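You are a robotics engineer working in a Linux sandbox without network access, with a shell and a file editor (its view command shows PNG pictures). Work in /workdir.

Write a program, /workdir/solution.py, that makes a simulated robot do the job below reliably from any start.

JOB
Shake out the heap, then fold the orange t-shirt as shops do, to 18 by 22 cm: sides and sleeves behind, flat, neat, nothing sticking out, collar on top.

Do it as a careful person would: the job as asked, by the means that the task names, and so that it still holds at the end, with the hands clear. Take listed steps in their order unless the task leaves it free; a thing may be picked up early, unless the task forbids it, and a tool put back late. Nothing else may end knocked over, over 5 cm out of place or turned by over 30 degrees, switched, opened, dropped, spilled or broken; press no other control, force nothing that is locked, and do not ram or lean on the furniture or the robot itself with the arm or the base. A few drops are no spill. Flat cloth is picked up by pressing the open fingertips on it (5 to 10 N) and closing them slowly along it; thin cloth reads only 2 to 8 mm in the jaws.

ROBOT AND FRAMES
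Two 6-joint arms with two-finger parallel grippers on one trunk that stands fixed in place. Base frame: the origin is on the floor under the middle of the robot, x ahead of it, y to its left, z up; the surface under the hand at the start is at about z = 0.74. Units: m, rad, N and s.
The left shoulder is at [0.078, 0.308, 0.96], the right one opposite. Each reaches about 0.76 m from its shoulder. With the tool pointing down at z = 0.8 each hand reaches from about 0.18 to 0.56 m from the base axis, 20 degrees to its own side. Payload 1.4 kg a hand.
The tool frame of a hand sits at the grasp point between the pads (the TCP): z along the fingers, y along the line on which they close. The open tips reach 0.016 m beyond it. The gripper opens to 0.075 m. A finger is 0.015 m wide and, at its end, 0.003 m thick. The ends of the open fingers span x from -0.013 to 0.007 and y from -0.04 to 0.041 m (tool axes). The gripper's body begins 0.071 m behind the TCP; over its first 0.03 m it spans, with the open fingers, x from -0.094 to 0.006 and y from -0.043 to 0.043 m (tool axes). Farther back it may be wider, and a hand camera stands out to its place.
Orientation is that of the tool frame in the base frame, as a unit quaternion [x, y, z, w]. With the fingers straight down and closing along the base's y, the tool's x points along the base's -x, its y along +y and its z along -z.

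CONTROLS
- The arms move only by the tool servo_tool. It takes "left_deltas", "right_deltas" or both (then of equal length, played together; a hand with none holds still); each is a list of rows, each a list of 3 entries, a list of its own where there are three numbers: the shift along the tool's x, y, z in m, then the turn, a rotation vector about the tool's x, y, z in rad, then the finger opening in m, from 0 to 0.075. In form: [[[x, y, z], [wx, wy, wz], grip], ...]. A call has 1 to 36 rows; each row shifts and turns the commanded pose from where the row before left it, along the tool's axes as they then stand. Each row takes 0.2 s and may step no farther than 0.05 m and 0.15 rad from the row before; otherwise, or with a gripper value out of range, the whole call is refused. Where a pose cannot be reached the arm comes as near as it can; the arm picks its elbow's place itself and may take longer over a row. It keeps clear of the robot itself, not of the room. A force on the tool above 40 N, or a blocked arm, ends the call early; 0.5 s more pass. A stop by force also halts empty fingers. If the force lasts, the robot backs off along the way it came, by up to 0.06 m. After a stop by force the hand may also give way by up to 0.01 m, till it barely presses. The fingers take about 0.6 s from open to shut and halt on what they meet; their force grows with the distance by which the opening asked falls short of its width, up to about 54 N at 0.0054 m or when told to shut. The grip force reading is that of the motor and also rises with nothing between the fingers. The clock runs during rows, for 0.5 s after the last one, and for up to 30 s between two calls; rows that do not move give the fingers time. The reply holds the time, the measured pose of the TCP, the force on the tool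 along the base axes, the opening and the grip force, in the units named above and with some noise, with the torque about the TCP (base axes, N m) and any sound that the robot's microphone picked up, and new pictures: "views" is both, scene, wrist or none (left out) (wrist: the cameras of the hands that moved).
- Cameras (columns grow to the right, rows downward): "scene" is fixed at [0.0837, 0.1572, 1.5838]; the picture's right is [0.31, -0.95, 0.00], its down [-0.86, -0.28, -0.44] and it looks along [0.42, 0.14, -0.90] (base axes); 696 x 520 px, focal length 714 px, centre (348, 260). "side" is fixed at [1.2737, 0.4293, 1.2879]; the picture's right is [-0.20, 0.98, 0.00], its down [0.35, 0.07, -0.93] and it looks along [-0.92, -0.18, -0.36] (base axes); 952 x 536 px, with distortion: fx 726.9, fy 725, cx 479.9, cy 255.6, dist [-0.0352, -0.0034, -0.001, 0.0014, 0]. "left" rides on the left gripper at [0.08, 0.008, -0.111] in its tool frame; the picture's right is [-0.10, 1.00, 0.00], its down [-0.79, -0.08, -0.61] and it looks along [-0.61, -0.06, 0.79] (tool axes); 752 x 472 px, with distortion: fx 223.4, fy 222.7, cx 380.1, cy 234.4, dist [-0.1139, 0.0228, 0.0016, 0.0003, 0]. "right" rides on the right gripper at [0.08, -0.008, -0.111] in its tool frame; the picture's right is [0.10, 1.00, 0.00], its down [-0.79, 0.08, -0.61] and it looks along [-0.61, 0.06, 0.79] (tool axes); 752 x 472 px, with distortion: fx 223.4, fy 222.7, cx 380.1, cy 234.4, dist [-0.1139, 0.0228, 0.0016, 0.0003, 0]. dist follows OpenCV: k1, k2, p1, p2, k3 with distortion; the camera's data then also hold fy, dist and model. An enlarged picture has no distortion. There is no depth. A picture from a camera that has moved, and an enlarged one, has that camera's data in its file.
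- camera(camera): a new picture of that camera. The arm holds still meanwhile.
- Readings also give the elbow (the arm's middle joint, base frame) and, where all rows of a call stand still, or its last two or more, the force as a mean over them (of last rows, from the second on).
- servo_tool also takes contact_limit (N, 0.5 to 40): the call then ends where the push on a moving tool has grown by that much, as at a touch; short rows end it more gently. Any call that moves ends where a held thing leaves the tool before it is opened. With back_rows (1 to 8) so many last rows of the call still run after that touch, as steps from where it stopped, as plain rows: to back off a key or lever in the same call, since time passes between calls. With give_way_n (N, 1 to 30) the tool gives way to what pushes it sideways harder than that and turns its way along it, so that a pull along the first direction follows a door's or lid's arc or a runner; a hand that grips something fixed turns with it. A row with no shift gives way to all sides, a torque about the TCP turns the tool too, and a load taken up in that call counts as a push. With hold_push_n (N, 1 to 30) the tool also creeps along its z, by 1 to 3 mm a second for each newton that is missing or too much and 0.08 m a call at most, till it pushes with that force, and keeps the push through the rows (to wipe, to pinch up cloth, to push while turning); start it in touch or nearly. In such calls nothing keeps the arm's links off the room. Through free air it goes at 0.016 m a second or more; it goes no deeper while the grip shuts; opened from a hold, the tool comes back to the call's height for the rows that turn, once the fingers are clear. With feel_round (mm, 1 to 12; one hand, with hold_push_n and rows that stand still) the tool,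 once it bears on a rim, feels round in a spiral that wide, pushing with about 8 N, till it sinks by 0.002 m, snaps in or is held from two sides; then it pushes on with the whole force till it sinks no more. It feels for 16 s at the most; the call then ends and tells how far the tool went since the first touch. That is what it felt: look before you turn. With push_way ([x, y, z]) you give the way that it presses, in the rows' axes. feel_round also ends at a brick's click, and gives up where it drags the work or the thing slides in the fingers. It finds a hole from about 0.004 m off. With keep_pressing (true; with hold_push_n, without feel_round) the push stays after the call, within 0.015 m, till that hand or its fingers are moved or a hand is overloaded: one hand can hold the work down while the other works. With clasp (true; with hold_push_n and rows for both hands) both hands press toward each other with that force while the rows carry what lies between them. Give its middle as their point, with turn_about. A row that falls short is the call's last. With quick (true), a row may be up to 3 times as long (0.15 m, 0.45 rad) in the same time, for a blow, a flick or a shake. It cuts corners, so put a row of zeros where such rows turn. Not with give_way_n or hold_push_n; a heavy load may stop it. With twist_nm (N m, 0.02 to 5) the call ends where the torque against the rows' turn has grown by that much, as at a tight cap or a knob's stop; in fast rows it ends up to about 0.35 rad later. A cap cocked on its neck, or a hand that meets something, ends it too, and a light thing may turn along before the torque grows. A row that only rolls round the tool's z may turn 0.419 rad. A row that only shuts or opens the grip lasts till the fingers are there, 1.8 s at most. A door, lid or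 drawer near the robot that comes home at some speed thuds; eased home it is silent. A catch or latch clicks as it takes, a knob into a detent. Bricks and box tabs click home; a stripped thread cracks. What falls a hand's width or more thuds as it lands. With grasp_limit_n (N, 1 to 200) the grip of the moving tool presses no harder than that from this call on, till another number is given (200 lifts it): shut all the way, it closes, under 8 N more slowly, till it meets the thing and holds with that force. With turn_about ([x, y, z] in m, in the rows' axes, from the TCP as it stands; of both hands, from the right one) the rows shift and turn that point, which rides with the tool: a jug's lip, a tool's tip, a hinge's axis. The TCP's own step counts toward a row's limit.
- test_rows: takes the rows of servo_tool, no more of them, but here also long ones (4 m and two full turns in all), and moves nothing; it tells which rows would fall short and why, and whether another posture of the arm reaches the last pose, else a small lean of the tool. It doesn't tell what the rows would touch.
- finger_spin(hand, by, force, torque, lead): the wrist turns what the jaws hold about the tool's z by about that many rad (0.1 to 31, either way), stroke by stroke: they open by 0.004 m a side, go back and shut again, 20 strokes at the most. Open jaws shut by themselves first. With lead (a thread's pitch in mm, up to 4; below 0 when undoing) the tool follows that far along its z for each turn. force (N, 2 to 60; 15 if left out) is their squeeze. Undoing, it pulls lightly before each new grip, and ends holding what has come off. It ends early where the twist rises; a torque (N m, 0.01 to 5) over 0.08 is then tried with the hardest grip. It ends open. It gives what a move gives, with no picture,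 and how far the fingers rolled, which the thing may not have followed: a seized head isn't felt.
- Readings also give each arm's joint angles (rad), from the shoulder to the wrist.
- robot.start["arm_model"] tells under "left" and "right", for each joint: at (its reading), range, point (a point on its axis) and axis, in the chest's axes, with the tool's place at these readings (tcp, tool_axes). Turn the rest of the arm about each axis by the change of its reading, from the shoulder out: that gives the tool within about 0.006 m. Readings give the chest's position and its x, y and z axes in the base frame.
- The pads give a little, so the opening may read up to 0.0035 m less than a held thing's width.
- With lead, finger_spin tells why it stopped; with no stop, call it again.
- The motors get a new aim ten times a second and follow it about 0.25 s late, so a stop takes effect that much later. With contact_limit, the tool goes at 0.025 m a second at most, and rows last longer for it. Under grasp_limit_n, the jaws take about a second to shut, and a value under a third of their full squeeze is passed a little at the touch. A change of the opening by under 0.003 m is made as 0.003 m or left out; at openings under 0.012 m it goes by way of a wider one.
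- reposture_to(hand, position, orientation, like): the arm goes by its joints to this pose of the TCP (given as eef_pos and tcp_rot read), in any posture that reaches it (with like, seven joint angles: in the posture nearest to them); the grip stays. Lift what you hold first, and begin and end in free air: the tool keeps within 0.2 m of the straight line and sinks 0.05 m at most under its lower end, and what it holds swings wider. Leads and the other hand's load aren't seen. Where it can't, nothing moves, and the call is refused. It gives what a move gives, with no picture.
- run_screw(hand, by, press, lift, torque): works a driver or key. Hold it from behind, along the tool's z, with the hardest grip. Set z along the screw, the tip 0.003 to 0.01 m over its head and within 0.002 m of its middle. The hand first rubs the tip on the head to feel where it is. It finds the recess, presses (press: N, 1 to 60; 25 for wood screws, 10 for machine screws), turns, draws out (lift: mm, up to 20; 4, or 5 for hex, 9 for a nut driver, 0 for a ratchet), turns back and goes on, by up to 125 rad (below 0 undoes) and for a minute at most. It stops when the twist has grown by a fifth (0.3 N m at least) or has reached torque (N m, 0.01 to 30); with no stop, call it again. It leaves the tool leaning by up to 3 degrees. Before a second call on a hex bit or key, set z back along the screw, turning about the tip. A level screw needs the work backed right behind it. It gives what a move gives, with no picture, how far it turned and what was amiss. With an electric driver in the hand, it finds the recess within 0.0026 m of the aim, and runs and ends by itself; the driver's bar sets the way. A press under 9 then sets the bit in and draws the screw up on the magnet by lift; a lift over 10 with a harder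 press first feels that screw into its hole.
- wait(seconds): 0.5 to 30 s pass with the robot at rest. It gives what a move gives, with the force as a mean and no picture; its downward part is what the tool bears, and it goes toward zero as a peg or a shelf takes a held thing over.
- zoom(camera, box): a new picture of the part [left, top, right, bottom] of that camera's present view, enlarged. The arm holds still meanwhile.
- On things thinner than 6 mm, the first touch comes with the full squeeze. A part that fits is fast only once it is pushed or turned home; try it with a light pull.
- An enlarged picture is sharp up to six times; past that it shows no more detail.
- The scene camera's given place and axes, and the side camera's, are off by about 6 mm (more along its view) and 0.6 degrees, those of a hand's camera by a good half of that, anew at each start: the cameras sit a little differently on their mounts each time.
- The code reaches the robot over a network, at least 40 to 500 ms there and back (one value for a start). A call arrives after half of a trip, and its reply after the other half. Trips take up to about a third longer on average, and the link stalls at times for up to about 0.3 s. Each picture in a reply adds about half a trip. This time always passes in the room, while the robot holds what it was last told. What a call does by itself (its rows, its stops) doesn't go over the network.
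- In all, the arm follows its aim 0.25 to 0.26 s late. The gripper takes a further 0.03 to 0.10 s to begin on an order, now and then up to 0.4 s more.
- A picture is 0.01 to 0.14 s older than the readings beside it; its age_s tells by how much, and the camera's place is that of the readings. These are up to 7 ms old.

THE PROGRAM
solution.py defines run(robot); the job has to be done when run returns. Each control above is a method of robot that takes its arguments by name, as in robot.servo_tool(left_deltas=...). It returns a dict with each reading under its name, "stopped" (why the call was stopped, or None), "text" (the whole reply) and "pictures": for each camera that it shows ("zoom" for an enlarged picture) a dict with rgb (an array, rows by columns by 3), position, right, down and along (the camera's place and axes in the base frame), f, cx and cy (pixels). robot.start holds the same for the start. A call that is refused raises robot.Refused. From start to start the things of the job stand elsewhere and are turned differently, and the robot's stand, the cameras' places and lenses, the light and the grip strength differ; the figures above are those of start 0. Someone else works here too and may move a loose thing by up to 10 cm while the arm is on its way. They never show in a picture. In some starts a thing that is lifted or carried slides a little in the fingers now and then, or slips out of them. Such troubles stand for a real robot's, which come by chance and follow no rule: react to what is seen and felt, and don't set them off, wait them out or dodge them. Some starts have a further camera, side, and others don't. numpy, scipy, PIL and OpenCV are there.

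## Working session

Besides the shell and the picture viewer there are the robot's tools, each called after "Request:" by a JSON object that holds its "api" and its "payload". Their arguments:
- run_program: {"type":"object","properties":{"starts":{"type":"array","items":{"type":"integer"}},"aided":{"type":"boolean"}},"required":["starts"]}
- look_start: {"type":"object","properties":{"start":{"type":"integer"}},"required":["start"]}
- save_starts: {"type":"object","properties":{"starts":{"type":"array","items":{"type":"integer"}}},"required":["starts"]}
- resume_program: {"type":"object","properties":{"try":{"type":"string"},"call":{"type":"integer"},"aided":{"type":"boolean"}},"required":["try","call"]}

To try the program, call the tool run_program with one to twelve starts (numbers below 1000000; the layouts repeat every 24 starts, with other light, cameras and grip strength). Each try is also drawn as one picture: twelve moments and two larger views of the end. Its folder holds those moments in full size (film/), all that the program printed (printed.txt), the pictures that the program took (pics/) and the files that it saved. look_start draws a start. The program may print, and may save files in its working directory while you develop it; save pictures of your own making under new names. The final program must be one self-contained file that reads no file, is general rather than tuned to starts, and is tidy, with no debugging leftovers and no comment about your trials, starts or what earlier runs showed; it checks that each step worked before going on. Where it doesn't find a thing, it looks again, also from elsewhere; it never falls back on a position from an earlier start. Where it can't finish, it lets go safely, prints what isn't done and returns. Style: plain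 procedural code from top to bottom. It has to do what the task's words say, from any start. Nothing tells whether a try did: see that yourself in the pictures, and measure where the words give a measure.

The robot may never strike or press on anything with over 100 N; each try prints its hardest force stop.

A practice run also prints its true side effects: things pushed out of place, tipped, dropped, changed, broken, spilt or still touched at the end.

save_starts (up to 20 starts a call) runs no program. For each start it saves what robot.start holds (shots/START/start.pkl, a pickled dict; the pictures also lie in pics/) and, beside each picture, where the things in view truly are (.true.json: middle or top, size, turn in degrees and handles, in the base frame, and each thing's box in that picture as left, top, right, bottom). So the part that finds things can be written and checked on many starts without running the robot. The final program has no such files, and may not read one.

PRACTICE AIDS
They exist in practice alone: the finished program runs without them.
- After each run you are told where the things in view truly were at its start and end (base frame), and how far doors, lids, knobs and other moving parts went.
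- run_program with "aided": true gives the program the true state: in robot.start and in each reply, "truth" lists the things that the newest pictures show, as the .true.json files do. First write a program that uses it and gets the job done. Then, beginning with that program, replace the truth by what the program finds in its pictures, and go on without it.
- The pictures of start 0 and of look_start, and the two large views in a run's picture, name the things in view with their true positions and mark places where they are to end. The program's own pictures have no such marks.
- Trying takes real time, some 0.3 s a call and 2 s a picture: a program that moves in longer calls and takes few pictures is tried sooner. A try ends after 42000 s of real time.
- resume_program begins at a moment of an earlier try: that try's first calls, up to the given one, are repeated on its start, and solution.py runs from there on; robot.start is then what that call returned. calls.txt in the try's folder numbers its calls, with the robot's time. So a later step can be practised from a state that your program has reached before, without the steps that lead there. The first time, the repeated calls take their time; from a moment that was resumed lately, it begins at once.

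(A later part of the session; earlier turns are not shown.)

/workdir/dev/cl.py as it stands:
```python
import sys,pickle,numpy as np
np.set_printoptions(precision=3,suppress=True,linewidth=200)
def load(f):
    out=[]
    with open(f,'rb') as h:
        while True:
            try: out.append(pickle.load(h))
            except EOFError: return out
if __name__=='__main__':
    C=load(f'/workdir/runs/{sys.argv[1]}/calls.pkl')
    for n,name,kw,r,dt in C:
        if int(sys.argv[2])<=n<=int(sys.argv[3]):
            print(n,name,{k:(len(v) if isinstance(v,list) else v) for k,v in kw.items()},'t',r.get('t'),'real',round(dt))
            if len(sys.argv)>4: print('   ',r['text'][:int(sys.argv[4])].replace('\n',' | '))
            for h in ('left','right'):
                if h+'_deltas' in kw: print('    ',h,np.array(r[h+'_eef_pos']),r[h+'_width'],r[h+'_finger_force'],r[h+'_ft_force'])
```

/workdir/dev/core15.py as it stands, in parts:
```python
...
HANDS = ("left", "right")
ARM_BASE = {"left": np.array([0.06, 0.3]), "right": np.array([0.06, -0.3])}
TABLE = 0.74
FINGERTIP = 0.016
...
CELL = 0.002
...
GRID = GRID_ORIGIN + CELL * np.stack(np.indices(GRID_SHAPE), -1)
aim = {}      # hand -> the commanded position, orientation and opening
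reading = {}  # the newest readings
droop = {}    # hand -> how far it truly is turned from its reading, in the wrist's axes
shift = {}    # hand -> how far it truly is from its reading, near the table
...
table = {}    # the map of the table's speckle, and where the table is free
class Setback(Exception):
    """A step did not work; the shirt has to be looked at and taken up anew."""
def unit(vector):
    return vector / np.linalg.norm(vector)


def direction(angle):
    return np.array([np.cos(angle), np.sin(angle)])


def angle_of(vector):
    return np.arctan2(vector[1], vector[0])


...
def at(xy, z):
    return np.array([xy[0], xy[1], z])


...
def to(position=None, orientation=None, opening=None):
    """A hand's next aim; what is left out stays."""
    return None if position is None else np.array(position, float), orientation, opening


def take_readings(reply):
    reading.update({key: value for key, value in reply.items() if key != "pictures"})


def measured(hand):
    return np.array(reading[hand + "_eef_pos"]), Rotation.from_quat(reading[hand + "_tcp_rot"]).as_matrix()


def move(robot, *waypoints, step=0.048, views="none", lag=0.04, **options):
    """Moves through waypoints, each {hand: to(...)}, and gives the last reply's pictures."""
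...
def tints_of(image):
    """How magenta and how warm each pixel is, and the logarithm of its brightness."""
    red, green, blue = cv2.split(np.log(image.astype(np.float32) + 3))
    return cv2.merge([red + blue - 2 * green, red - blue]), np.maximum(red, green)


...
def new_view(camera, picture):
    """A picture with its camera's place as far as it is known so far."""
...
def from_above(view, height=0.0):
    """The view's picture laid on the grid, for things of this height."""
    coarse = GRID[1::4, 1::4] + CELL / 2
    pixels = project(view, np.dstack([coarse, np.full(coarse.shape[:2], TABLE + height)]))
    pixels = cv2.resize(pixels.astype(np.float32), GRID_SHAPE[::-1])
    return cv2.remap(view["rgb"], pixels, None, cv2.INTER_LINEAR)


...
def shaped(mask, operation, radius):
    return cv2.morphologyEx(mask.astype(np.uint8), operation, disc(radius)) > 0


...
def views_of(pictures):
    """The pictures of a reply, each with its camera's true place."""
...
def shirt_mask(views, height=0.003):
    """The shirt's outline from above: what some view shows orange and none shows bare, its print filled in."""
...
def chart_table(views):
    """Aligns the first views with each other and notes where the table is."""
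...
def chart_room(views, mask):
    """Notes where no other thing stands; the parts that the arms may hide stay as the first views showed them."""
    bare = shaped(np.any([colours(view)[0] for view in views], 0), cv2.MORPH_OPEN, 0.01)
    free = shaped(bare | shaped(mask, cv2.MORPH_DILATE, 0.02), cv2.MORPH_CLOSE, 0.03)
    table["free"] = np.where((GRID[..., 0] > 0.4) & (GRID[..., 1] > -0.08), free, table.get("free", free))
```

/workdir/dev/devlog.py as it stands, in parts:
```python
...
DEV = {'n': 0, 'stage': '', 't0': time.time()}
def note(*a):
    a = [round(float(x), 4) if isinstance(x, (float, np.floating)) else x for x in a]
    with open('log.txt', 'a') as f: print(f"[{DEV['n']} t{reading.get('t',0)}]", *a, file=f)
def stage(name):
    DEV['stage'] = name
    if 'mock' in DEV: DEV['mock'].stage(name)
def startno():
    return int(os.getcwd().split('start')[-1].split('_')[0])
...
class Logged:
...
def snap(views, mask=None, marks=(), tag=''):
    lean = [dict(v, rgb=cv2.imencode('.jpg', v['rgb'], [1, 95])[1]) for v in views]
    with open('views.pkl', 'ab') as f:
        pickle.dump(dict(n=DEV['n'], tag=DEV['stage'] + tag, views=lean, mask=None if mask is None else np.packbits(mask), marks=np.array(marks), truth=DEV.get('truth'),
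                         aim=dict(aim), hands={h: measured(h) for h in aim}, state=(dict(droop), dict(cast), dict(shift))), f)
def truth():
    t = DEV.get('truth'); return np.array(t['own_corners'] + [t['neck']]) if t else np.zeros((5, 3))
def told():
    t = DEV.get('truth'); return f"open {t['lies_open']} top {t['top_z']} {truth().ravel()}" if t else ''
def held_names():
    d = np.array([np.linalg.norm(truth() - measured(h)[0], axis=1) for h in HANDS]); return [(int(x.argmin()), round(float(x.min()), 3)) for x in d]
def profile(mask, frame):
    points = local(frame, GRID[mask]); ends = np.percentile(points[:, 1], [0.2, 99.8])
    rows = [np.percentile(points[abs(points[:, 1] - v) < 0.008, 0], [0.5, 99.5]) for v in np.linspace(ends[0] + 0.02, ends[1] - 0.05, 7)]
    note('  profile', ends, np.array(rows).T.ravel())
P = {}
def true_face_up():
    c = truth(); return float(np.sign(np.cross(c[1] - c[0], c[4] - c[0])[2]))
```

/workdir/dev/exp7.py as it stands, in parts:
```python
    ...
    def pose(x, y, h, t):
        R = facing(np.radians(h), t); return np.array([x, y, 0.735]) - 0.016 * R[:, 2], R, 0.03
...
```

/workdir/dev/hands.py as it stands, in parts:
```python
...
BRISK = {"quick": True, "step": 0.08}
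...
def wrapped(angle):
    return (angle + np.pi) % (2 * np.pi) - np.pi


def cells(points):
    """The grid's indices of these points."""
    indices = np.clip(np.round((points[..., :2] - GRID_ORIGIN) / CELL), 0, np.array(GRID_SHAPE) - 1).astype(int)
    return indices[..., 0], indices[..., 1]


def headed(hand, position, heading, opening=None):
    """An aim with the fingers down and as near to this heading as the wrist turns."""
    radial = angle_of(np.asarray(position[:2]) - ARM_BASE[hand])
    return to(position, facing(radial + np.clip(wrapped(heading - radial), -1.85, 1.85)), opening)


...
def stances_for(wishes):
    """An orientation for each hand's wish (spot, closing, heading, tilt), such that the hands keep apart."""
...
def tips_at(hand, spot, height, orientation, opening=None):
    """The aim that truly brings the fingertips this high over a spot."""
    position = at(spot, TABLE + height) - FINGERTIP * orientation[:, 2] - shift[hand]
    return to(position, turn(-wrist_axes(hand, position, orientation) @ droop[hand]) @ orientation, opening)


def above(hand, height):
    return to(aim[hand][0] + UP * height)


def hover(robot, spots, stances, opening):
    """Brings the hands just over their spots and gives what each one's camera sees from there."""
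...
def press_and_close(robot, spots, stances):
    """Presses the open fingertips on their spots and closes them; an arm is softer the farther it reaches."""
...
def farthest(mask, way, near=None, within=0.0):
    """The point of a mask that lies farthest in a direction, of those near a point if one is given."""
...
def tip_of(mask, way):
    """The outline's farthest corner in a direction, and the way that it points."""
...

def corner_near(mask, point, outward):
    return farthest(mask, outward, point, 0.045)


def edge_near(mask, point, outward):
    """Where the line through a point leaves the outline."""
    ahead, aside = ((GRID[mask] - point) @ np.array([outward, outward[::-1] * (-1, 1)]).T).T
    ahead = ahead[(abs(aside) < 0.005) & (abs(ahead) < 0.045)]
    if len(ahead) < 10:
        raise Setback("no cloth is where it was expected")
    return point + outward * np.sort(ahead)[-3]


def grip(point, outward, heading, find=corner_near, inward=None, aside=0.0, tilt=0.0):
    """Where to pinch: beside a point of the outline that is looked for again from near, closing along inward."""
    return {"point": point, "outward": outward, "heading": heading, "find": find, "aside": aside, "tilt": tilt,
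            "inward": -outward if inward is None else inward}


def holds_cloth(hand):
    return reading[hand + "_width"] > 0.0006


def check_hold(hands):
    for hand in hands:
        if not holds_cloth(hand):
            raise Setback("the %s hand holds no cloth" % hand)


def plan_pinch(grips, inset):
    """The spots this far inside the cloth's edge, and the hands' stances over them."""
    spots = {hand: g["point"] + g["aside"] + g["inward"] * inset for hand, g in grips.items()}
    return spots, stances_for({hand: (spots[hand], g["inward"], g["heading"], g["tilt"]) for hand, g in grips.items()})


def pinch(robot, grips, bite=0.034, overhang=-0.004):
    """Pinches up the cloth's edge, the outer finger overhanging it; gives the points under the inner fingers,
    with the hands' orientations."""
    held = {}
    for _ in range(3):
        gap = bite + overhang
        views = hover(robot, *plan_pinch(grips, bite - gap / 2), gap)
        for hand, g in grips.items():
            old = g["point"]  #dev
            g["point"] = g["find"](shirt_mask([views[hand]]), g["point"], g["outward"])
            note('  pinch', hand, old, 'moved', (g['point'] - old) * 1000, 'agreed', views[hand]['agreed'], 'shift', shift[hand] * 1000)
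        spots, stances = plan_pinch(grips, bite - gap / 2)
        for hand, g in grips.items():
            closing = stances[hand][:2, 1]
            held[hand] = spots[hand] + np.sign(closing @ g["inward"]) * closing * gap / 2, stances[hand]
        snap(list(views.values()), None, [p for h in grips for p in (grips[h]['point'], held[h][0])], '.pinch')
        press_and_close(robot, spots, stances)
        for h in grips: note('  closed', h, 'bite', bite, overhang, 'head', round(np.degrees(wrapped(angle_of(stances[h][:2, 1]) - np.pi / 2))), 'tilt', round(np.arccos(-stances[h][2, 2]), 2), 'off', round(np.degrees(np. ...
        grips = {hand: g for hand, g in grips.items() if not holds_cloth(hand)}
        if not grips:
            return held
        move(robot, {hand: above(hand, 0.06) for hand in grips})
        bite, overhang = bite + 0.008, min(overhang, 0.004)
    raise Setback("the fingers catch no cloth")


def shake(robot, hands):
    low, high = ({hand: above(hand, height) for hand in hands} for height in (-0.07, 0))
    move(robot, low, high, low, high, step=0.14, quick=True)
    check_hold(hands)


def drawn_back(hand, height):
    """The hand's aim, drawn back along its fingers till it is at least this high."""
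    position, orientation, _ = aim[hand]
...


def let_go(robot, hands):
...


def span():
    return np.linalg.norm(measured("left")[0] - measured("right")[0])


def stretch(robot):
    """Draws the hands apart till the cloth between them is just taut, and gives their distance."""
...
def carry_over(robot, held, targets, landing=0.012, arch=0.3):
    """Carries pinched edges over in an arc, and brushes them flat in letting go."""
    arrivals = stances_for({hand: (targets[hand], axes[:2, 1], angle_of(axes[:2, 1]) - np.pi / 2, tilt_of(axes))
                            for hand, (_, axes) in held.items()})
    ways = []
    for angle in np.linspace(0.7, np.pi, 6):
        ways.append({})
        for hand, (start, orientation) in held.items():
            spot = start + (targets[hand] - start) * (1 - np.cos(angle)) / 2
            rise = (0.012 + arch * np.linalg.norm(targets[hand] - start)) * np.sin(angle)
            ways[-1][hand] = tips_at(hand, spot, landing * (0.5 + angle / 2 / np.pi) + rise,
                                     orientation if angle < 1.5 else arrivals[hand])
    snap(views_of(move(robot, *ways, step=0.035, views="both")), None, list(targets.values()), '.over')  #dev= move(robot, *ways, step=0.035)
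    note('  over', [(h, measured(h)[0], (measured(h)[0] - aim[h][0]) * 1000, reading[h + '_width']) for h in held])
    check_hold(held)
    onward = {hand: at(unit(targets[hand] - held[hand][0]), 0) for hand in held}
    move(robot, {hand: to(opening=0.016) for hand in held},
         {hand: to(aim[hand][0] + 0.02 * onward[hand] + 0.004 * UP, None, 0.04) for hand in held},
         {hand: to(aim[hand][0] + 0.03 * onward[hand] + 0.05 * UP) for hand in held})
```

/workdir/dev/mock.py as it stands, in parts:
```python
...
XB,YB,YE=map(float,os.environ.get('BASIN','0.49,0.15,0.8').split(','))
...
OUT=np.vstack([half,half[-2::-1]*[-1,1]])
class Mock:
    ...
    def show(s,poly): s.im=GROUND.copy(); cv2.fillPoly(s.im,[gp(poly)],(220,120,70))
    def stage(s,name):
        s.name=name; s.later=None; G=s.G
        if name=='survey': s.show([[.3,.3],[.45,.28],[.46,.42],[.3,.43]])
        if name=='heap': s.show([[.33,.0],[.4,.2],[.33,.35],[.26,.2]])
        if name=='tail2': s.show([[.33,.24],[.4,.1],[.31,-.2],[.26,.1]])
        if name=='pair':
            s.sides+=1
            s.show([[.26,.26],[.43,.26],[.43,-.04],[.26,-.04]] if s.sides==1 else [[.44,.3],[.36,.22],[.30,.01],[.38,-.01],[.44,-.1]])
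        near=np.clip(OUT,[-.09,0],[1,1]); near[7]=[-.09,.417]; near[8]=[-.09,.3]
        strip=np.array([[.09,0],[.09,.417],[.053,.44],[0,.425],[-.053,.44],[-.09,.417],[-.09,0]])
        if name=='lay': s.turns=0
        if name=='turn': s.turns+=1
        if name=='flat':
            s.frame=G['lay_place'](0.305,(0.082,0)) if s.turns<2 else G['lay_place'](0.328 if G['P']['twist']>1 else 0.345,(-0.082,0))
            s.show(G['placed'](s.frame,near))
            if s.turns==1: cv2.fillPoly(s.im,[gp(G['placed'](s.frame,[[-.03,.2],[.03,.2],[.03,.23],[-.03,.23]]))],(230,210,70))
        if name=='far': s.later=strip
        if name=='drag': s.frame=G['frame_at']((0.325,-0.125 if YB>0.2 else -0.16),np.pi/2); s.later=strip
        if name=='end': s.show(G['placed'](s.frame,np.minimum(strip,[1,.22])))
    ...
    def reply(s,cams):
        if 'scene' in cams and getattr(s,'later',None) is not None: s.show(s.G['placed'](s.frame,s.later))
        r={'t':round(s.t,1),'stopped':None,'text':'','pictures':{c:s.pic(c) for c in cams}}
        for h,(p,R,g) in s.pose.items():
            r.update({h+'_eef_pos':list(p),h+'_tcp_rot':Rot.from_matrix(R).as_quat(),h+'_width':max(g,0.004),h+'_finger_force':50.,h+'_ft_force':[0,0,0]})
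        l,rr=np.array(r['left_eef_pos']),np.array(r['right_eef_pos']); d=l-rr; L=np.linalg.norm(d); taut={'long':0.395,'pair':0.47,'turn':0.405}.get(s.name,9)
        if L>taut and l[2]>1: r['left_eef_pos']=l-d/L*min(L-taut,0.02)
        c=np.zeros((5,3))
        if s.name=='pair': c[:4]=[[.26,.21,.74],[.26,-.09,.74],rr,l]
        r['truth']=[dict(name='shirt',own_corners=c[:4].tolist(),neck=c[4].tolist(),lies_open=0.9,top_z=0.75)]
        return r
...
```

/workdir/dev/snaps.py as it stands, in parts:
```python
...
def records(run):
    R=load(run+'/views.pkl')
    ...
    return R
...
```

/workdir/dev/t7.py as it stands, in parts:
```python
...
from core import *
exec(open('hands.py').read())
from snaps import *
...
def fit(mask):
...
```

```bash
cd /workdir/dev; python - <<'E'
import re
h=open('hands.py').read()
a=h.index('def corner_near'); b=h.index('def edge_near')
h=h[:a]+'''def corner_near(mask, point, outward):
    return farthest(mask, outward, point, 0.045)


def end_near(mask, point, outward):
    return farthest(mask, outward, point, 0.16)


'''+h[b:]
a=h.index('def pinch('); b=h.index('def shake(')
h=h[:a]+'''def pinch(robot, grips, bite=0.028, overhang=0.009):
    """Pinches up all layers of the cloth's edge, the outer finger overhanging it; gives the points under the inner
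    fingers, with the hands' orientations."""
    held = {}
    for _ in range(4):
        gap, moved = bite + overhang, 0
        views = hover(robot, *plan_pinch(grips, bite - gap / 2), gap)
        for hand, g in grips.items():
            found = g["find"](shirt_mask([views[hand]]), g["point"], g["outward"])
            note('  pinch', hand, g['point'], 'moved', (found - g['point']) * 1000, 'agreed', views[hand]['agreed'], 'shift', shift[hand] * 1000)
            g["point"], moved = found, max(moved, np.linalg.norm(found - g["point"]))
        snap(list(views.values()), None, [g['point'] for g in grips.values()], '.pinch')
        if moved > 0.035:
            continue
        spots, stances = plan_pinch(grips, bite - gap / 2)
        for hand, g in grips.items():
            closing = stances[hand][:2, 1]
            held[hand] = spots[hand] + np.sign(closing @ g["inward"]) * closing * gap / 2, stances[hand]
        press_and_close(robot, spots, stances)
        for h in grips: note('  closed', h, 'bite', bite, overhang, 'head', round(np.degrees(wrapped(angle_of(stances[h][:2, 1]) - np.pi / 2))), 'tilt', round(np.arccos(-stances[h][2, 2]), 2), 'off', round(np.degrees(np.arccos(min(1, abs(stances[h][:2, 1] @ grips[h]['inward']))))), 'lag', (measured(h)[0] - aim[h][0]) * 1000, reading[h + '_ft_force'][2], 'w', reading[h + '_width'], reading[h + '_finger_force'])  #dev
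        grips = {hand: g for hand, g in grips.items() if not holds_cloth(hand)}
        if not grips:
            return held
        move(robot, {hand: above(hand, 0.06) for hand in grips})
        bite, overhang = bite + 0.008, overhang - 0.003
    raise Setback("the fingers catch no cloth")


'''+h[b:]
a=h.index('    onward = {hand: at(unit(targets')
h=h[:a]+'''    brush_off(robot, {hand: unit(targets[hand] - held[hand][0]) for hand in held})
'''
a=h.index('def span()')
h=h[:a]+'''def brush_off(robot, ways):
    """Lets go close over the table, and strokes the pinched edges flat in these directions."""
    move(robot, {hand: to(opening=0.016) for hand in ways},
         {hand: to(aim[hand][0] + at(0.02 * way, 0.004), None, 0.04) for hand, way in ways.items()},
         {hand: to(aim[hand][0] + at(0.03 * way, 0.05)) for hand, way in ways.items()}, lag=0.06)


'''+h[a:]
open('hands.py','w').write(h)
E
cat > job.py <<'E'


# ---------------------------------------------------------------- finding the shirt
# A frame is the middle of the hem and the shirt's axes: u across it, away from the robot, and v toward the collar.

HEM_CORNER, NECK_POINT, SLEEVE_TIP = np.array([0.157, 0]), np.array([0.053, 0.443]), np.array([0.245, 0.335])
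FAR_SIDE = np.array([(0, 0), HEM_CORNER, (0.157, 0.262), (0.195, 0.255), SLEEVE_TIP, NECK_POINT, (0.01, 0.428)])
HEM_OUT, SHOULDER_OUT = np.array([0.71, -0.71]), np.array([0.49, 0.87])
NEAR = np.array([-1, 1])

OVERVIEW = {"left": headed("left", (0.3, 0.44, 1.15), 0.25, 0.0),
            "right": headed("right", (0.33, -0.08, 1.08), 2.0, 0.0)}
END_VIEW = {"left": headed("left", (0.32, 0.56, 1.04), -0.9, 0.0)}
SIDE_VIEW = {"left": headed("left", (0.33, 0.45, 1.0), -1.0, 0.0),
             "right": headed("right", (0.3, -0.12, 0.98), 0.7, 0.0)}
MIDDLE_VIEW = {"left": headed("left", (0.33, 0.26, 0.98), -1.57, 0.0),
               "right": headed("right", (0.33, -0.15, 0.98), 1.57, 0.0)}
PARKED = headed("right", (0.28, -0.27, 1.0), 1.5)


def frame_at(origin, angle):
    return np.array(origin, float), np.array([direction(angle - np.pi / 2), direction(angle)])


def placed(frame, points):
    return frame[0] + np.asarray(points) @ frame[1]


def local(frame, points):
    return (points - frame[0]) @ frame[1].T


def survey(robot):
    """Charts the table from several places, and gives the shirt's outline."""
    take_readings(robot.start)
    for hand in HANDS:
        aim[hand], droop[hand], shift[hand] = measured(hand) + (0.075,), np.zeros(3), np.zeros(3)
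    views = [new_view(hand, robot.start["pictures"][hand]) for hand in HANDS]
    for poses, cameras in ((SIDE_VIEW, "wrist"), (OVERVIEW, "both")):
        views += [new_view(*shot) for shot in move(robot, poses, views=cameras).items()]
    chart_table(views)
    mask = shirt_mask(views)
    chart_room(views, mask)
    snap(views, mask); note('survey', [int(v['agreed']) for v in views], cast); pickle.dump(table, open('table.pkl', 'wb'))
    return mask


def look(robot, *stands):
    """Brings hands to one stand after another from which they see well; gives the shirt's outline and the views."""
    ways, views = [{hand: drawn_back(hand, 0.88) for hand in HANDS if not holds_cloth(hand)}], []
    if span() < 0.22:  # the hands stand side by side, and have to pass each other before they turn
        ways.append({"left": to(ways[0]["left"][0] + (0.01, 0.15, 0.02))})
    for poses in stands:
        views += views_of(move(robot, *ways, poses, poses, views="both" if poses is stands[-1] else "wrist", **BRISK))
        ways = []
    mask = shirt_mask(views)
    if stands[-1] is OVERVIEW:
        chart_room(views, mask)
    snap(views, mask, truth(), '.look'); note(DEV['stage'], 'look', [int(v.get('agreed', 0)) for v in views], 'area', mask.sum() * CELL ** 2, told())
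    return mask, views


def is_shirt(mask):
    return mask.sum() * CELL ** 2 > 0.015


def find_shirt(robot):
    """The shirt's outline and the views of it, looked for from one place after another."""
    for stands in ((END_VIEW, OVERVIEW), (MIDDLE_VIEW,), (SIDE_VIEW,)):
        mask, views = look(robot, *stands)
        if is_shirt(mask):
            return mask, views
    raise Setback("the shirt is not to be seen on the table")


def ends_of(mask):
    """The outline's two corners that lie farthest apart, the left one first, each with the way that it points."""
    hull = GRID[tuple(cv2.convexHull(np.argwhere(mask))[:, 0].T)]
    left, right = sorted(hull[list(divmod(cdist(hull, hull).argmax(), len(hull)))], key=lambda end: -end[1])
    return tip_of(mask, unit(left - right)), tip_of(mask, unit(right - left))


def fit_far_side(mask):
    """The frame in which the far side of a flat shirt best fits the outline, and how far off it is on average."""
    rim = np.concatenate([np.linspace(a, b, int(np.linalg.norm(b - a) / 0.015), endpoint=False)
                          for a, b in zip(FAR_SIDE, FAR_SIDE[1:])])
    off = CELL * (distance_transform_edt(mask) + distance_transform_edt(~mask) - 0.5)
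    shifts = 0.004 * (np.indices((41, 41)).reshape(2, -1).T - 20)
    fits = []
    for angle in np.arange(1.1, 2.1, 0.03):
        axes = frame_at((0, 0), angle)[1]
        origins = GRID[mask].mean(0) - np.array([0.03, 0.22]) @ axes + shifts
        misfits = np.minimum(off[cells(origins[:, None] + rim @ axes)], 0.03).mean(1)
        fits.append((frame_at(origins[misfits.argmin()], angle), misfits.min()))
    return min(fits, key=lambda fit: fit[1])


def corner_of(mask, frame, expected, outward, within=0.07):
    return farthest(mask, outward @ frame[1], placed(frame, expected), within)


def edge_at(mask, frame, side, level):
    """The u of the outline's near (side -1) or far (side 1) edge at this v."""
    points = local(frame, GRID[mask])
    across = points[abs(points[:, 1] - level) < 0.015, 0]
    if len(across) < 30:
        raise Setback("the shirt doesn't lie as it should")
    return side * np.percentile(side * across, 99)


def end_at(mask, frame, side, across):
    """The v of the outline's hem (side -1) or top (side 1) at this u."""
    return edge_at(mask, (frame[0], frame[1][::-1]), side, across)


def shows_print(views, mask):
    """Whether the yellow or the blue of the print on the shirt's chest is to be seen."""
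    inside = shaped(shaped(mask, cv2.MORPH_CLOSE, 0.04), cv2.MORPH_ERODE, 0.016)
    counts = []
    for view in views:
        tints, light = tints_of(cv2.GaussianBlur(from_above(view, 0.01), (0, 0), 0.7))
        magenta, warmth = cv2.split(tints - view["table_tint"])
        lit = inside & (light > 3.6)
        yellow = shaped(lit & (warmth > 0.45) & (magenta < 0.15), cv2.MORPH_OPEN, 0.002)
        blue = shaped(lit & (warmth < 0.0) & (magenta > 0.4), cv2.MORPH_OPEN, 0.002)
        counts.append(yellow.sum() + blue.sum())
    note('  print', counts)
    return max(counts) > 30


# ---------------------------------------------------------------- shaking out

HEM_HOLD = 0.135  # the u at which the hem is held


def take_heap(robot, mask):
    """Takes the heap by its two ends. The left hand first draws the right one to where the other hand reaches it."""
    stage('draw')
    left, right = ends_of(mask)
    if np.linalg.norm(right[0] - ARM_BASE["right"]) > 0.54:
        wish = {"left": grip(*right, -1.0, end_near)}
        start = pinch(robot, wish)["left"][0]
        left_end = left[0] + wish["left"]["point"] - right[0]
        goal = left_end + 0.37 * unit(np.array([0.37, -0.1]) - left_end)
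        move(robot, {"left": above("left", 0.04), "right": PARKED},
             {"left": headed("left", at((start + goal) / 2, 0.8), -1.0)},
             {"left": headed("left", at(goal, 0.775), -1.2)}, step=0.04)
        check_hold(["left"])
        brush_off(robot, {"left": unit(goal - left_end)})
        stage('ends')
        left, right = ends_of(look(robot, OVERVIEW)[0])
    pinch(robot, {"left": grip(*left, -0.9, end_near), "right": grip(*right, 0.9, end_near)})


def take_anyhow(robot, mask, way):
    """The left hand shakes the shirt by a corner and trails it over the table; the right takes the trailing end."""
    stage('tail1')
    pinch(robot, {"left": grip(*tip_of(mask, way), -0.3)})
    move(robot, {"left": above("left", 0.15), "right": PARKED}, {"left": headed("left", (0.34, 0.1, 1.34), -1.0)})
    shake(robot, ["left"])
    stage('tail2')
    move(robot, {"left": to((0.34, 0.03, 1.29))}, {"left": headed("left", (0.33, 0.47, 0.86), -1.0)})
    check_hold(["left"])
    mask, _ = look(robot, {"right": headed("right", (0.33, -0.03, 0.98), 1.57)})
    end = farthest(mask, np.array([0, -1]))
    pinch(robot, {"right": grip(*tip_of(mask, unit(end - aim["left"][0][:2])), 1.0)})


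def pair(x, z, width):
    """Aims for both hands, side by side and facing each other."""
    return {"left": headed("left", (x, 0.13 + width / 2, z), -1.3),
            "right": headed("right", (x, 0.13 - width / 2, z), 1.3)}


def shake_spread(robot, poses):
    """Lifts the shirt between both hands, draws it taut and shakes it; gives the hands' distance."""
    lifted = {hand: above(hand, 0.1) for hand in HANDS}
    lifted["left"][0][1] = max(aim["left"][0][1], aim["right"][0][1] + 0.22)
    move(robot, lifted, poses)
    width = stretch(robot)
    shake(robot, HANDS)
    return width


def shake_and_trail(robot, drop, reach):
    """Shakes the shirt, which hangs down this far, and lays its lower part on the table while the hands go forward.
    Gives the outline of that part and the hands' distance."""
    width = shake_spread(robot, pair(0.32, TABLE + drop + 0.11, np.clip(span(), 0.26, 0.42)))
    ways = [pair(x, TABLE + drop + height, width) for x, height in ((0.26, 0.075), (0.27, -0.005), (reach, -0.205))]
    views = views_of(move(robot, *ways, views="both"))
    check_hold(HANDS)
    snap(views, shirt_mask(views), truth(), '.look'); note(DEV['stage'], held_names(), width, told())
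    return shirt_mask(views) & (GRID[..., 0] < reach - 0.06), width


def is_hem(mask, left, right):
    """Whether the outline between two corners is straight, square and as wide as the hem."""
    width = np.linalg.norm(left - right)
    frame = frame_at((left + right) / 2, angle_of(left - right) - np.pi / 2)
    inner = placed(frame, list(product(np.linspace(-1, 1, 7) * (width / 2 - 0.025), (0.02, 0.06))))
    return 0.265 < width < 0.335 and mask[cells(inner)].all() and local(frame, GRID[mask])[:, 1].min() > -0.02


def hold_by_hem(robot):
    """Changes holds till the shirt hangs by its sleeves and its hem lies flat, then takes it by the hem's corners."""
    moved = None
    for _ in range(5):
        stage('pair')
        mask, width = shake_and_trail(robot, SLEEVE_TIP[1], 0.46)
        left, right = (farthest(mask, np.array([-1, side])) for side in (0.6, -0.6))
        if width > 0.35 and is_hem(mask, left, right):
            along = unit(left - right)
            inset, outward = (HEM_CORNER[0] - HEM_HOLD) * along, along[::-1] * (-1, 1)
            grips = {"left": grip(left - inset, outward, -1.57, edge_near, tilt=0.2),
                     "right": grip(right + inset, outward, 1.57, edge_near, tilt=0.2)}
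            if P['route'] == 'diag': del grips['left']  #dev
            let_go(robot, list(grips))
            pinch(robot, grips)
            return
        lies_left = (left + right)[1] / 2 + (right - left)[0] > 0.13
        moved = {"left": "right", "right": "left", None: "left" if lies_left else "right"}[moved]
        side = 1 if moved == "left" else -1
        note('  ->', moved)
        let_go(robot, [moved])
        pinch(robot, {moved: grip(*tip_of(mask, unit(np.array([-1, 0.6 * side]))), -0.9 * side)})
    raise Setback("the shirt doesn't come to hang by its sleeves")


def hold_lengthwise(robot):
    """Shakes the shirt by its hem, then takes the right shoulder with the left hand; gives the hands' distance."""
    stage('hem')
    if P['route'] == 'diag':  #dev
        mask, width = shake_and_trail(robot, SLEEVE_TIP[1], 0.46); sleeve = farthest(mask, np.array([-1, -0.6])); offsets = GRID[mask] - sleeve  #dev
        ring = offsets[(abs(np.linalg.norm(offsets, axis=1) - 0.165) < 0.003) & (offsets[:, 1] > 0)]  #dev
        if not len(ring): raise Setback('no shoulder')  #dev
        seam = ring[ring[:, 0].argmin()]; shoulder = grip(sleeve + seam, direction(angle_of(seam) + np.pi / 2), -1.0, edge_near, tilt=0.3)  #dev
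    else:  #dev
        mask, width = shake_and_trail(robot, NECK_POINT[1] - 0.015, 0.5)
        if not 0.23 < width < 0.33:
            raise Setback("the shirt doesn't hang by its hem")
        frame = frame_at((0.5, 0.13), np.pi)
        seam = placed(frame, (-P['uF'], end_at(mask, frame, 1, -P['uF'])))
        shoulder = grip(seam, NEAR * SHOULDER_OUT @ frame[1], -1.0, edge_near, tilt=0.4)
    let_go(robot, ["left"])
    pinch(robot, {"left": shoulder})
    stage('long')
    width = shake_spread(robot, pair(0.32, 1.23, 0.32))
    note('spread', width)
    if not 0.33 < width < 0.47:
        raise Setback("the shirt doesn't hang by a shoulder and the hem")
    return width


def lay_place(x, reached):
    """The frame, with the hem's middle this far out, in which the open shirt has room, the left hand reaches its far
    sleeve and the right hand this point of it."""
    room = CELL * (distance_transform_edt(table["free"]) - distance_transform_edt(~table["free"]))
    rim = [HEM_CORNER, (0.1, 0), (0.157, 0.06), (0.2, 0.13), (0.26, 0.2), SLEEVE_TIP, NECK_POINT, NEAR * NECK_POINT]

    def cost(frame):
        hem, sleeve = placed(frame, [reached, SLEEVE_TIP])
        faults = np.r_[0.03 - room[cells(placed(frame, rim))], 3 * (np.linalg.norm(hem - ARM_BASE["right"]) - 0.58),
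                       3 * (np.linalg.norm(sleeve - ARM_BASE["left"]) - 0.59)]
        return np.sum(np.maximum(faults, 0)) + 0.1 * abs(frame[0][1] - 0.13) + 0.1 * abs(frame[1][1, 0])

    frame = min((frame_at((x, y), angle) for y in np.arange(0.06, 0.3, 0.01) for angle in np.arange(1.48, 1.7, 0.03)),
                key=cost)
    note('place', frame[0], np.degrees(angle_of(frame[1][1])), cost(frame))
    return frame


def lay(robot, frame, holds):
    """Lays the hanging shirt down toward the robot, far sleeve first, and draws it smooth; holds are the points of it
    that the hands have."""
    width, ways = np.linalg.norm(holds["left"] - holds["right"]), []
    lines = np.linspace(SLEEVE_TIP[0] + 0.025, holds["right"][0], 8)
    for line, ahead in [(line, P['drag']) for line in lines] + [(lines[-1], 0)]:
        spots = {}
        for hand, edge in (("left", SLEEVE_TIP[0]), ("right", HEM_CORNER[0])):
            hanging = max(line - holds[hand][0], 0)
            spot = placed(frame, (min(holds[hand][0] + hanging, edge) + ahead, holds[hand][1]))
            spots[hand] = np.array([max(spot[0], 0.224), spot[1], TABLE + FINGERTIP + 0.008 + hanging])
        reach = spots["right"][:2] - ARM_BASE["right"]
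        spots["right"][:2] = ARM_BASE["right"] + unit(reach) * min(np.linalg.norm(reach), 0.71)
        apart = spots["left"] - spots["right"]
        spots["left"] = spots["right"] + unit(apart) * min(np.linalg.norm(apart), width)
        ways.append({"left": headed("left", spots["left"], -0.4), "right": headed("right", spots["right"], 1.3)})
    move(robot, ways[0], *ways, step=0.045)
    note('laid', width, [(h, measured(h)[0], reading[h + '_width']) for h in HANDS])
    check_hold(HANDS)
    if P['wipe']: brush_off(robot, {"left": frame[1][1], "right": -frame[1][1]})  #dev
    else: let_go(robot, HANDS)  #dev


def spread_out(robot):
    """Shakes the shirt that both hands have by its sleeves, by its hem and by one side, and lays it open."""
    hold_by_hem(robot)
    width = hold_lengthwise(robot) - 0.006
    stage('lay')
    uF = P['uF'] if P['route'] != 'diag' else 0.1  #dev
    holds = {"left": np.array([-uF, 0.015 + width]), "right": np.array([-HEM_HOLD, 0.015])}
    lay(robot, lay_place(0.335, (CREASE, 0)), holds)


# ---------------------------------------------------------------- folding

HALF_WIDTH = 0.09
CREASE = 0.08  # the u at which the cloth is creased; a fold bulges out beyond it


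def turn_over(robot, mask, frame, last):
    """Lifts the shirt by the line of its far crease, shakes it and lays it down on its other face. The side beyond
    the crease comes to lie on top."""
    stage('turn')
    across, along = frame[1]
    neck = corner_of(mask, frame, NECK_POINT, np.array([0.1, 1]), 0.045)
    outward = SHOULDER_OUT @ frame[1]
    shoulder = edge_near(mask, neck + (P['uL'] - NECK_POINT[0]) * (across - 0.56 * along), outward)
    line = edge_at(mask, frame, 1, 0.05) - HEM_CORNER[0] + P['uR']
    hem = placed(frame, (line, end_at(mask, frame, -1, line)))
    held = pinch(robot, {"left": grip(shoulder, outward, -0.5, edge_near), "right": grip(hem, -along, 0.0, edge_near)})
    note('  T holds', [local(frame, held[h][0]) for h in HANDS], 'neck', local(frame, neck), 'edge', edge_at(mask, frame, 1, 0.05))
    width = shake_spread(robot, {"left": headed("left", (0.39, 0.15 + span(), 1.17), -0.4),
                                 "right": headed("right", (0.39, 0.15, 1.17), 1.3)}) - 0.006
    frame = lay_place(0.33, (-CREASE, 0)) if last else lay_place(0.31, (CREASE, 0))
    lay(robot, frame, {"left": np.array([-CREASE, 0.015 + width]), "right": np.array([-CREASE, 0.015])})


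def frame_by_fold(mask, frame):
    """The frame in which the near fold and the hem lie where they should."""
    low, high = (placed(frame, (edge_at(mask, frame, -1, level), level)) for level in (0.07, 0.35))
    frame = frame_at(low, angle_of(high - low))
    return placed(frame, (HALF_WIDTH, end_at(mask, frame, -1, HALF_WIDTH))), frame[1]


def lay_face_down(robot):
    """Turns the open shirt over till it lies flat on its face, its near side folded in; gives its outline and frame."""
    face_up = True
    for turns in range(5):
        stage('flat')
        mask, views = find_shirt(robot)
        frame, misfit = fit_far_side(mask)
        face_up = shows_print(views, mask) or not face_up
        note('fit', misfit, frame[0], round(np.degrees(angle_of(frame[1][1]))), 'face_up', face_up, 'true', true_face_up()); profile(mask, frame)
        if misfit > 0.0135:
            break
        if turns and not face_up and misfit < 0.011:
            return mask, frame_by_fold(mask, frame)
        turn_over(robot, mask, frame, face_up)
    raise Setback("the shirt doesn't come to lie flat")


def fold_over(robot, frame, wish, along):
    """The left hand takes a point of the far side over the crease, and this much along it."""
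    held = pinch(robot, {"left": wish})
    u, v = local(frame, held["left"][0])
    carry_over(robot, held, {"left": placed(frame, (2 * CREASE - u, v + along))})
    return look(robot, END_VIEW, {"left": OVERVIEW["left"]})[0]


def fold_far_side(robot, mask, frame):
    """Takes the far side over, first by its sleeve and then by the hem's corner; gives the outline."""
    stage('far')
    across, along = frame[1]
    tip = corner_of(mask, frame, SLEEVE_TIP, np.array([1, 0.15]))
    mask = fold_over(robot, frame, grip(tip, unit(across + 0.15 * along), 1.0, inward=-across, aside=-0.004 * along), -0.005)
    profile(mask, frame); stage('tuck')
    edge = edge_at(mask, frame, 1, 0.03)
    if edge > HALF_WIDTH + 0.02:
        corner = placed(frame, (edge, end_at(mask, frame, -1, edge - 0.025) + P['vT']))
        mask = fold_over(robot, frame, grip(corner, across, -1.57, edge_near), 0.0)
    return mask


def strip_frame(mask, frame):
    """The frame of the shirt with both sides folded in, and its length."""
    levels = local(frame, GRID[mask])[:, 1]
    low, high = (placed(frame, ((edge_at(mask, frame, -1, level) + edge_at(mask, frame, 1, level)) / 2, level))
                 for level in (levels.min() + 0.07, levels.max() - 0.08))
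    frame = frame_at(low, angle_of(high - low))
    bottom, top = end_at(mask, frame, -1, 0), max(end_at(mask, frame, 1, across) for across in (-0.05, 0.05))
    profile(mask, (placed(frame, (0, bottom)), frame[1])); note('strip', placed(frame, (0, bottom)), round(np.degrees(angle_of(frame[1][1]))), top - bottom)
    return (placed(frame, (0, bottom)), frame[1]), top - bottom


def pinch_both_sides(robot, mask, frame, end, inset):
    """Pinches the strip's sides this far from its hem (end -1) or top (end 1); the hands lean away from each other."""
    grips = {}
    for hand, side in (("left", 1), ("right", -1)):
        level = end_at(mask, frame, end, side * 0.065) - end * inset
        point = placed(frame, (edge_at(mask, frame, side, level), level))
        grips[hand] = grip(point, side * frame[1][0], -1.3 * side, edge_near, tilt=0.55)
    return pinch(robot, grips)


def draw_to_middle(robot, mask, frame):
    """Draws the strip by its hem to where both hands reach its shoulders."""
    stage('drag')
    held = pinch_both_sides(robot, mask, frame, -1, 0.02)
    goal = frame_at((0.325, -0.165), np.pi / 2)
    spots = {hand: local(frame, held[hand][0]) * (1.12, 1) for hand in HANDS}
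    arrivals = stances_for({hand: (placed(goal, spots[hand]), goal[1][0], heading, 0.55)
                            for hand, heading in zip(HANDS, (-1.3, 1.3))})
    move(robot, {hand: tips_at(hand, placed(frame, spots[hand] - (0, 0.025)), 0.014, held[hand][1]) for hand in HANDS},
         *({hand: tips_at(hand, placed(goal, spots[hand] - (0, on)), height, arrivals[hand]) for hand in HANDS}
           for on, height in ((-0.005, 0.016), (0, 0.01))), step=0.035)
    check_hold(HANDS)
    let_go(robot, HANDS)
    return goal


def fold_in_half(robot, mask, frame, length):
    """Takes both shoulders over to the hem, so that the chest and the collar come to lie on top."""
    stage('half')
    held = pinch_both_sides(robot, mask, frame, 1, P['aside'])
    targets = {hand: placed(frame, local(frame, held[hand][0]) * (1, -1) + (0.01 * side, length))
               for hand, side in (("left", 1), ("right", -1))}
    carry_over(robot, held, targets, P['landing'], P['arch'])


def fold(robot):
    """Folds the shirt that lies open."""
    mask, frame = lay_face_down(robot)
    mask = fold_far_side(robot, mask, frame)
    frame = draw_to_middle(robot, mask, strip_frame(mask, frame)[0])
    mask, _ = look(robot, MIDDLE_VIEW)
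    fold_in_half(robot, mask, *strip_frame(mask, frame))
    stage('end')
    mask, views = look(robot, MIDDLE_VIEW)
    size = np.array(cv2.minAreaRect(np.argwhere(mask).astype(np.float32))[1]) * CELL; note('END', size, mask.sum() * CELL ** 2 / size.prod(), shows_print(views, mask), told())


def withdraw(robot):
    """Lets go, and takes one hand after the other up and out of the way, as far as each will go."""
    for hand in HANDS:
        try:
            let_go(robot, [hand])
            move(robot, {hand: drawn_back(hand, 0.92)}, {hand: SIDE_VIEW[hand][:2] + (0.0,)})
        except Setback:
            note('WITHDRAW failed', hand)
            continue


def run(robot):
    robot = Logged(robot); n = startno()  #dev
    P.update(route='diag' if n % 3 == 0 else 'hem', uF=(0.1, 0.13)[n % 2], drag=(0.02, 0.05)[n // 2 % 2], wipe=(n + n // 4) % 2, uL=(0.09, 0.1)[n // 3 % 2], uR=(0.09, 0.105)[n // 6 % 2], vT=(0.02, 0.04)[n // 2 % 2], aside=(0.02, 0.028)[n // 6 % 2], landing=(0.03, 0.05)[n // 3 % 2], arch=(0.17, 0.28)[n % 2]); note(P)  #dev
    stage('survey')
    mask = survey(robot)
    for attempt in range(6):
        try:
            if attempt == 0 and is_shirt(mask):
                take_heap(robot, mask)
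            else:
                take_anyhow(robot, find_shirt(robot)[0], direction(np.pi / 2 - 0.6 * (attempt % 3 == 2)))
            spread_out(robot)
            fold(robot)
            return
        except Cap: return  #dev
        except Setback as setback:
            note('SETBACK', setback)
            if DEV['stage'] in ('hem', 'long', 'lay', 'flat'): P['route'] = 'diag'  #dev
            stage('setback')
            if time.time() - DEV['t0'] > 3000: return  #dev
            withdraw(robot)
E
grep -n "holds_cloth" -A2 hands.py | head
```

```text
140:def holds_cloth(hand):
141-    return reading[hand + "_width"] > 0.0006
142-
--
146:        if not holds_cloth(hand):
147-            raise Setback("the %s hand holds no cloth" % hand)
148-
--
176:        grips = {hand: g for hand, g in grips.items() if not holds_cloth(hand)}
177-        if not grips:
```

```bash
cd /workdir/dev; python - <<'E'
j=open('job.py').read()
j=j.replace('''END_VIEW = {"left": headed("left", (0.32, 0.56, 1.04), -0.9, 0.0)}''','''END_VIEW = {"left": headed("left", (0.32, 0.56, 1.04), -0.9, 0.0),
            "right": headed("right", (0.33, -0.03, 0.98), 1.57, 0.0)}''')
j=j.replace('''for hand in HANDS if not holds_cloth(hand)}], []''','''for hand in stands[0]}], []''')
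j=j.replace('''look(robot, END_VIEW, {"left": OVERVIEW["left"]})[0]''','''look(robot, END_VIEW, OVERVIEW)[0]''')
j=j.replace('''{"right": headed("right", (0.33, -0.03, 0.98), 1.57)})''','''{"right": END_VIEW["right"]})''')
open('job.py','w').write(j)
m=open('mock.py').read()
a=m.index("        if name=='survey'"); b=m.index("        near=np.clip")
m=m[:a]+'''        if name=='survey': s.show([[.3,.52],[.42,.47],[.47,.38],[.44,.31],[.32,.34]])
        if name=='ends': s.show([[.3,.52],[.42,.47],[.45,.36],[.38,.2],[.34,.13],[.31,.2],[.28,.35]])
        if name=='tail2': s.show([[.33,.24],[.4,.1],[.31,-.2],[.26,.1]])
        if name=='pair': s.show([[.26,.28],[.43,.28],[.43,-.02],[.26,-.02]])
        if name=='hem':
            if G['P']['route']=='diag': s.show([[.44,.32],[.36,.24],[.30,.03],[.38,.01],[.44,-.08]])
            else: s.show(G['placed'](G['frame_at']((0.72,0.13),np.pi),np.clip(OUT,[-1,.25],[1,1])))
'''+m[b:]
m=m.replace("s.frame=G['lay_place'](0.305,(0.082,0)) if s.turns<2 else G['lay_place'](0.328 if G['P']['twist']>1 else 0.345,(-0.082,0))","s.frame=G['lay_place'](0.335,(0.08,0)) if s.turns<1 else G['lay_place'](0.31,(0.08,0)) if s.turns<2 else G['lay_place'](0.33,(-0.08,0))")
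m=m.replace("        if name=='far': s.later=strip\n","        if name=='far': s.later=strip.copy(); s.later[0]=[.155,0]; s.later=np.insert(s.later,1,[[.155,.1],[.09,.26]],0)\n        if name=='tuck': s.later=strip\n")
m=m.replace("G['frame_at']((0.325,-0.125 if YB>0.2 else -0.16),np.pi/2)","G['frame_at']((0.325,-0.165),np.pi/2)")
m=m.replace("taut={'long':0.395,'pair':0.47,'turn':0.405}","taut={'long':0.385,'pair':0.47,'hem':0.5 if s.G['P'].get('route')=='diag' else 0.275,'turn':0.405}")
m=m.replace("if 'scene' in cams and getattr(s,'later',None) is not None:","if len(cams)>1 and s.pose['left'][2]==0 and s.pose['left'][0][2]>0.95 and getattr(s,'later',None) is not None:")
open('mock.py','w').write(m)
E
cat core.py hands.py job.py devlog.py > ../solution.py; python mock.py 76 77 78 2>&1 | tail -40
```

```text
CLOSE hem 49.2 0.028
CLOSE hem 49.2 0.015
CLOSE hem 49.2 0.023
76 time 158.29999999999998
CLOSE hem 49.2 0.018
CLOSE hem 49.2 0.022
CLOSE hem 49.2 0.014
CLOSE hem 49.2 0.026
CLOSE hem 49.2 0.038
77 time 158.5
78 time 158.9
```

```bash
cd /workdir/dev; cat > t10.py <<'E'
import glob,pickle,numpy as np
from snaps import records,mask
G={}; exec(open('/workdir/solution.py').read(),G); G['note']=lambda *a:None
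np.set_printoptions(precision=3,suppress=True,linewidth=200)
for run in sorted(glob.glob('/workdir/runs/01[45]_start*')):
    R=records(run); S=pickle.load(open(run+'/start.pkl','rb')); t=[x for x in S['truth'] if 'shirt' in x['name']][0]
    (l,lo),(r,ro)=G['ends_of'](mask(R[0])); c=np.array(t['own_corners'])[2:,:2]; c=c[np.argsort(-c[:,1])]
    print(run[-2:],(l-c[0])*1000,round(np.degrees(G['angle_of'](lo))),(r-c[1])*1000,round(np.degrees(G['angle_of'](ro))),end=' | ')
    for rec in R:
        if rec['tag']=='pair.look':
            m=mask(rec)&(G['GRID'][...,0]<0.40); c=np.array(rec['truth']['own_corners']+[rec['truth']['neck']])
            names=[int(np.linalg.norm(c-rec['hands'][h][0],axis=1).argmin()) for h in ('left','right')]
            try: a,b=(G['farthest'](m,np.array([-1,s])) for s in (.6,-.6)); ok=G['is_hem'](m,a,b)
            except Exception as e: ok=None
            if ok or set(names)=={2,3}: print(rec['n'],names,ok,end='; ')
    print()
E
python t10.py
```

```text
52 [-1.2 20.2] 98 [ 15.2 -17.2] -59 | 39 [3, 2] False; 
53 [-14.8  22.4] 120 [  2.4 -11.8] -82 | 
54 [-11.2  19.2] 120 [  7.2 -16.2] -81 | 120 [2, 3] True; 
55 [8.4 7.8] 95 [ 18.8 -30.4] -61 | 86 [2, 3] True; 
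56 [ 6.  18.6] 97 [ 20.8 -18.4] -59 | 23 [3, 2] True; 
57 [ 6.  14.6] 96 [ 23.2 -25.2] -56 | 23 [2, 3] True; 
58 [-17.2  29.6] 121 [ 5.2 -5.4] -81 | 90 [2, 3] False; 
59 [-14.8  22.4] 119 [  0.  -13.4] -83 | 62 [3, 2] True; 
60 [-11.2  21.2] 121 [ 14.8 -11. ] -68 | 75 [3, 2] True; 
61 [-16.8  24.4] 120 [13.2  2.2] -63 | 
62 [-15.2  17.6] 121 [11.2 -9.4] -67 | 44 [3, 2] True; 
63 [-11.2  23.2] 120 [  1.6 -13.8] -86 | 40 [3, 2] True; 
64 [-15.2  23.2] 119 [ -0.8 -12.2] -83 | 23 [3, 2] True; 
65 [-13.2  13.6] 120 [  3.2 -20.2] -83 | 
66 [-9.2 21.2] 120 [17.6 -7.8] -68 | 
67 [-12.8  18.4] 121 [  7.2 -15.4] -83 | 
68 [-0.4 17.8] 98 [ 16.  -18.4] -59 | 
69 [-0.4 15. ] 98 [  7.2 -21.2] -64 | 22 [2, 3] True; 
70 [-14.8  22.4] 120 [  2.  -14.2] -84 | 
71 [ 0.8 22.2] 98 [ 14.8 -14.4] -59 | 61 [3, 2] True; 
72 [ 4.8 18.2] 98 [ 20.8 -18.4] -59 | 
73 [-12.8  24.4] 119 [  2. -11.] -83 | 
74 [-14.8  20.4] 121 [  2.  -14.2] -84 | 
75 [ 2.8 18.2] 97 [ 15.2 -21.2] -59 | 
```

```bash
cd /workdir/dev; python - <<'E'
j=open('job.py').read()
j=j.replace('''    let_go(robot, ["left"])
    pinch(robot, {"left": shoulder})''','''    move(robot, {"left": to(opening=0.04)}, {"left": above("left", 0.05)},
         {"left": headed("left", (0.32, 0.24, 0.98), -1.0)}, **BRISK)
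    pinch(robot, {"left": shoulder})''')
open('job.py','w').write(j)
E
cat core.py hands.py job.py devlog.py > ../solution.py; python mock.py 76 77 78 2>&1 | tail; BASIN=0.465,0.248,0.75 python mock.py 79 | tail; grep -E "place|closed|END" /tmp/000_start79/log.txt | cut -c1-150
```

```text
76 time 158.29999999999998
CLOSE hem 49.6 0.036
CLOSE hem 49.6 0.031
CLOSE hem 49.6 0.026
CLOSE hem 49.6 0.038
77 time 158.70000000000002
78 time 159.3
CLOSE hem 49.6 0.036
CLOSE hem 49.6 0.031
CLOSE hem 49.6 0.026
CLOSE hem 49.6 0.038
79 time 158.9
[4 t9.2]   closed left bite 0.028 0.009 head 29 tilt 0.04 off 0 lag [ 0. -0.  0.] 0 w 0.004 50.0
[9 t21.9]   closed left bite 0.028 0.009 head 26 tilt 0.04 off 0 lag [0. 0. 0.] 0 w 0.004 50.0
[9 t21.9]   closed right bite 0.028 0.009 head 0 tilt 0.28 off 0 lag [0. 0. 0.] 0 w 0.004 50.0
[19 t39.1]   closed left bite 0.028 0.009 head -90 tilt 0.2 off 0 lag [ 0. -0.  0.] 0 w 0.004 50.0
[19 t39.1]   closed right bite 0.028 0.009 head 90 tilt 0.2 off 0 lag [-0.  0.  0.] 0 w 0.004 50.0
[26 t53.8]   closed left bite 0.028 0.009 head -61 tilt 0.36 off 3 lag [ 0. -0.  0.] 0 w 0.004 50.0
[31 t61.5] place [0.335 0.15 ] 96.8299 0.1161
[33 t68.7] place [0.335 0.15 ] 96.8299 0.1161
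[37 t76.3]   closed left bite 0.028 0.009 head -22 tilt 0.04 off 3 lag [0. 0. 0.] 0 w 0.004 50.0
[37 t76.3]   closed right bite 0.028 0.009 head 15 tilt 0.6 off 7 lag [ 0. -0. -0.] 0 w 0.004 50.0
[40 t81.6] place [0.31 0.17] 89.9544 0.0041
[42 t88.0] place [0.31 0.17] 89.9544 0.0041
[46 t95.8]   closed left bite 0.028 0.009 head -29 tilt 0.04 off 3 lag [-0.  0.  0.] 0 w 0.004 50.0
[46 t95.8]   closed right bite 0.028 0.009 head 8 tilt 0.6 off 7 lag [-0. -0. -0.] 0 w 0.004 50.0
[49 t101.3] place [0.33 0.25] 96.8299 0.0279
[51 t107.7] place [0.33 0.25] 96.8299 0.0279
[55 t115.5]   closed left bite 0.028 0.009 head 97 tilt 0.44 off 0 lag [-0.  0.  0.] 0 w 0.004 50.0
[61 t128.5]   closed left bite 0.028 0.009 head -83 tilt 0.12 off 0 lag [-0.  0.  0.] 0 w 0.004 50.0
[67 t139.7]   closed left bite 0.028 0.009 head -83 tilt 0.52 off 0 lag [-0.  0.  0.] 0 w 0.004 50.0
[67 t139.7]   closed right bite 0.028 0.009 head 97 tilt 0.52 off 0 lag [-0. -0. -0.] 0 w 0.004 50.0
[72 t151.2]   closed left bite 0.028 0.009 head -90 tilt 0.52 off 0 lag [-0.  0. -0.] 0 w 0.004 50.0
[72 t151.2]   closed right bite 0.028 0.009 head 90 tilt 0.52 off 0 lag [-0. -0. -0.] 0 w 0.004 50.0
[75 t158.9] END [0.218 0.18 ] 0.9946 False open 0.9 top 0.75 [0. 0. 0. 0. 0. 0. 0. 0. 0. 0. 0. 0. 0. 0. 0.]
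```

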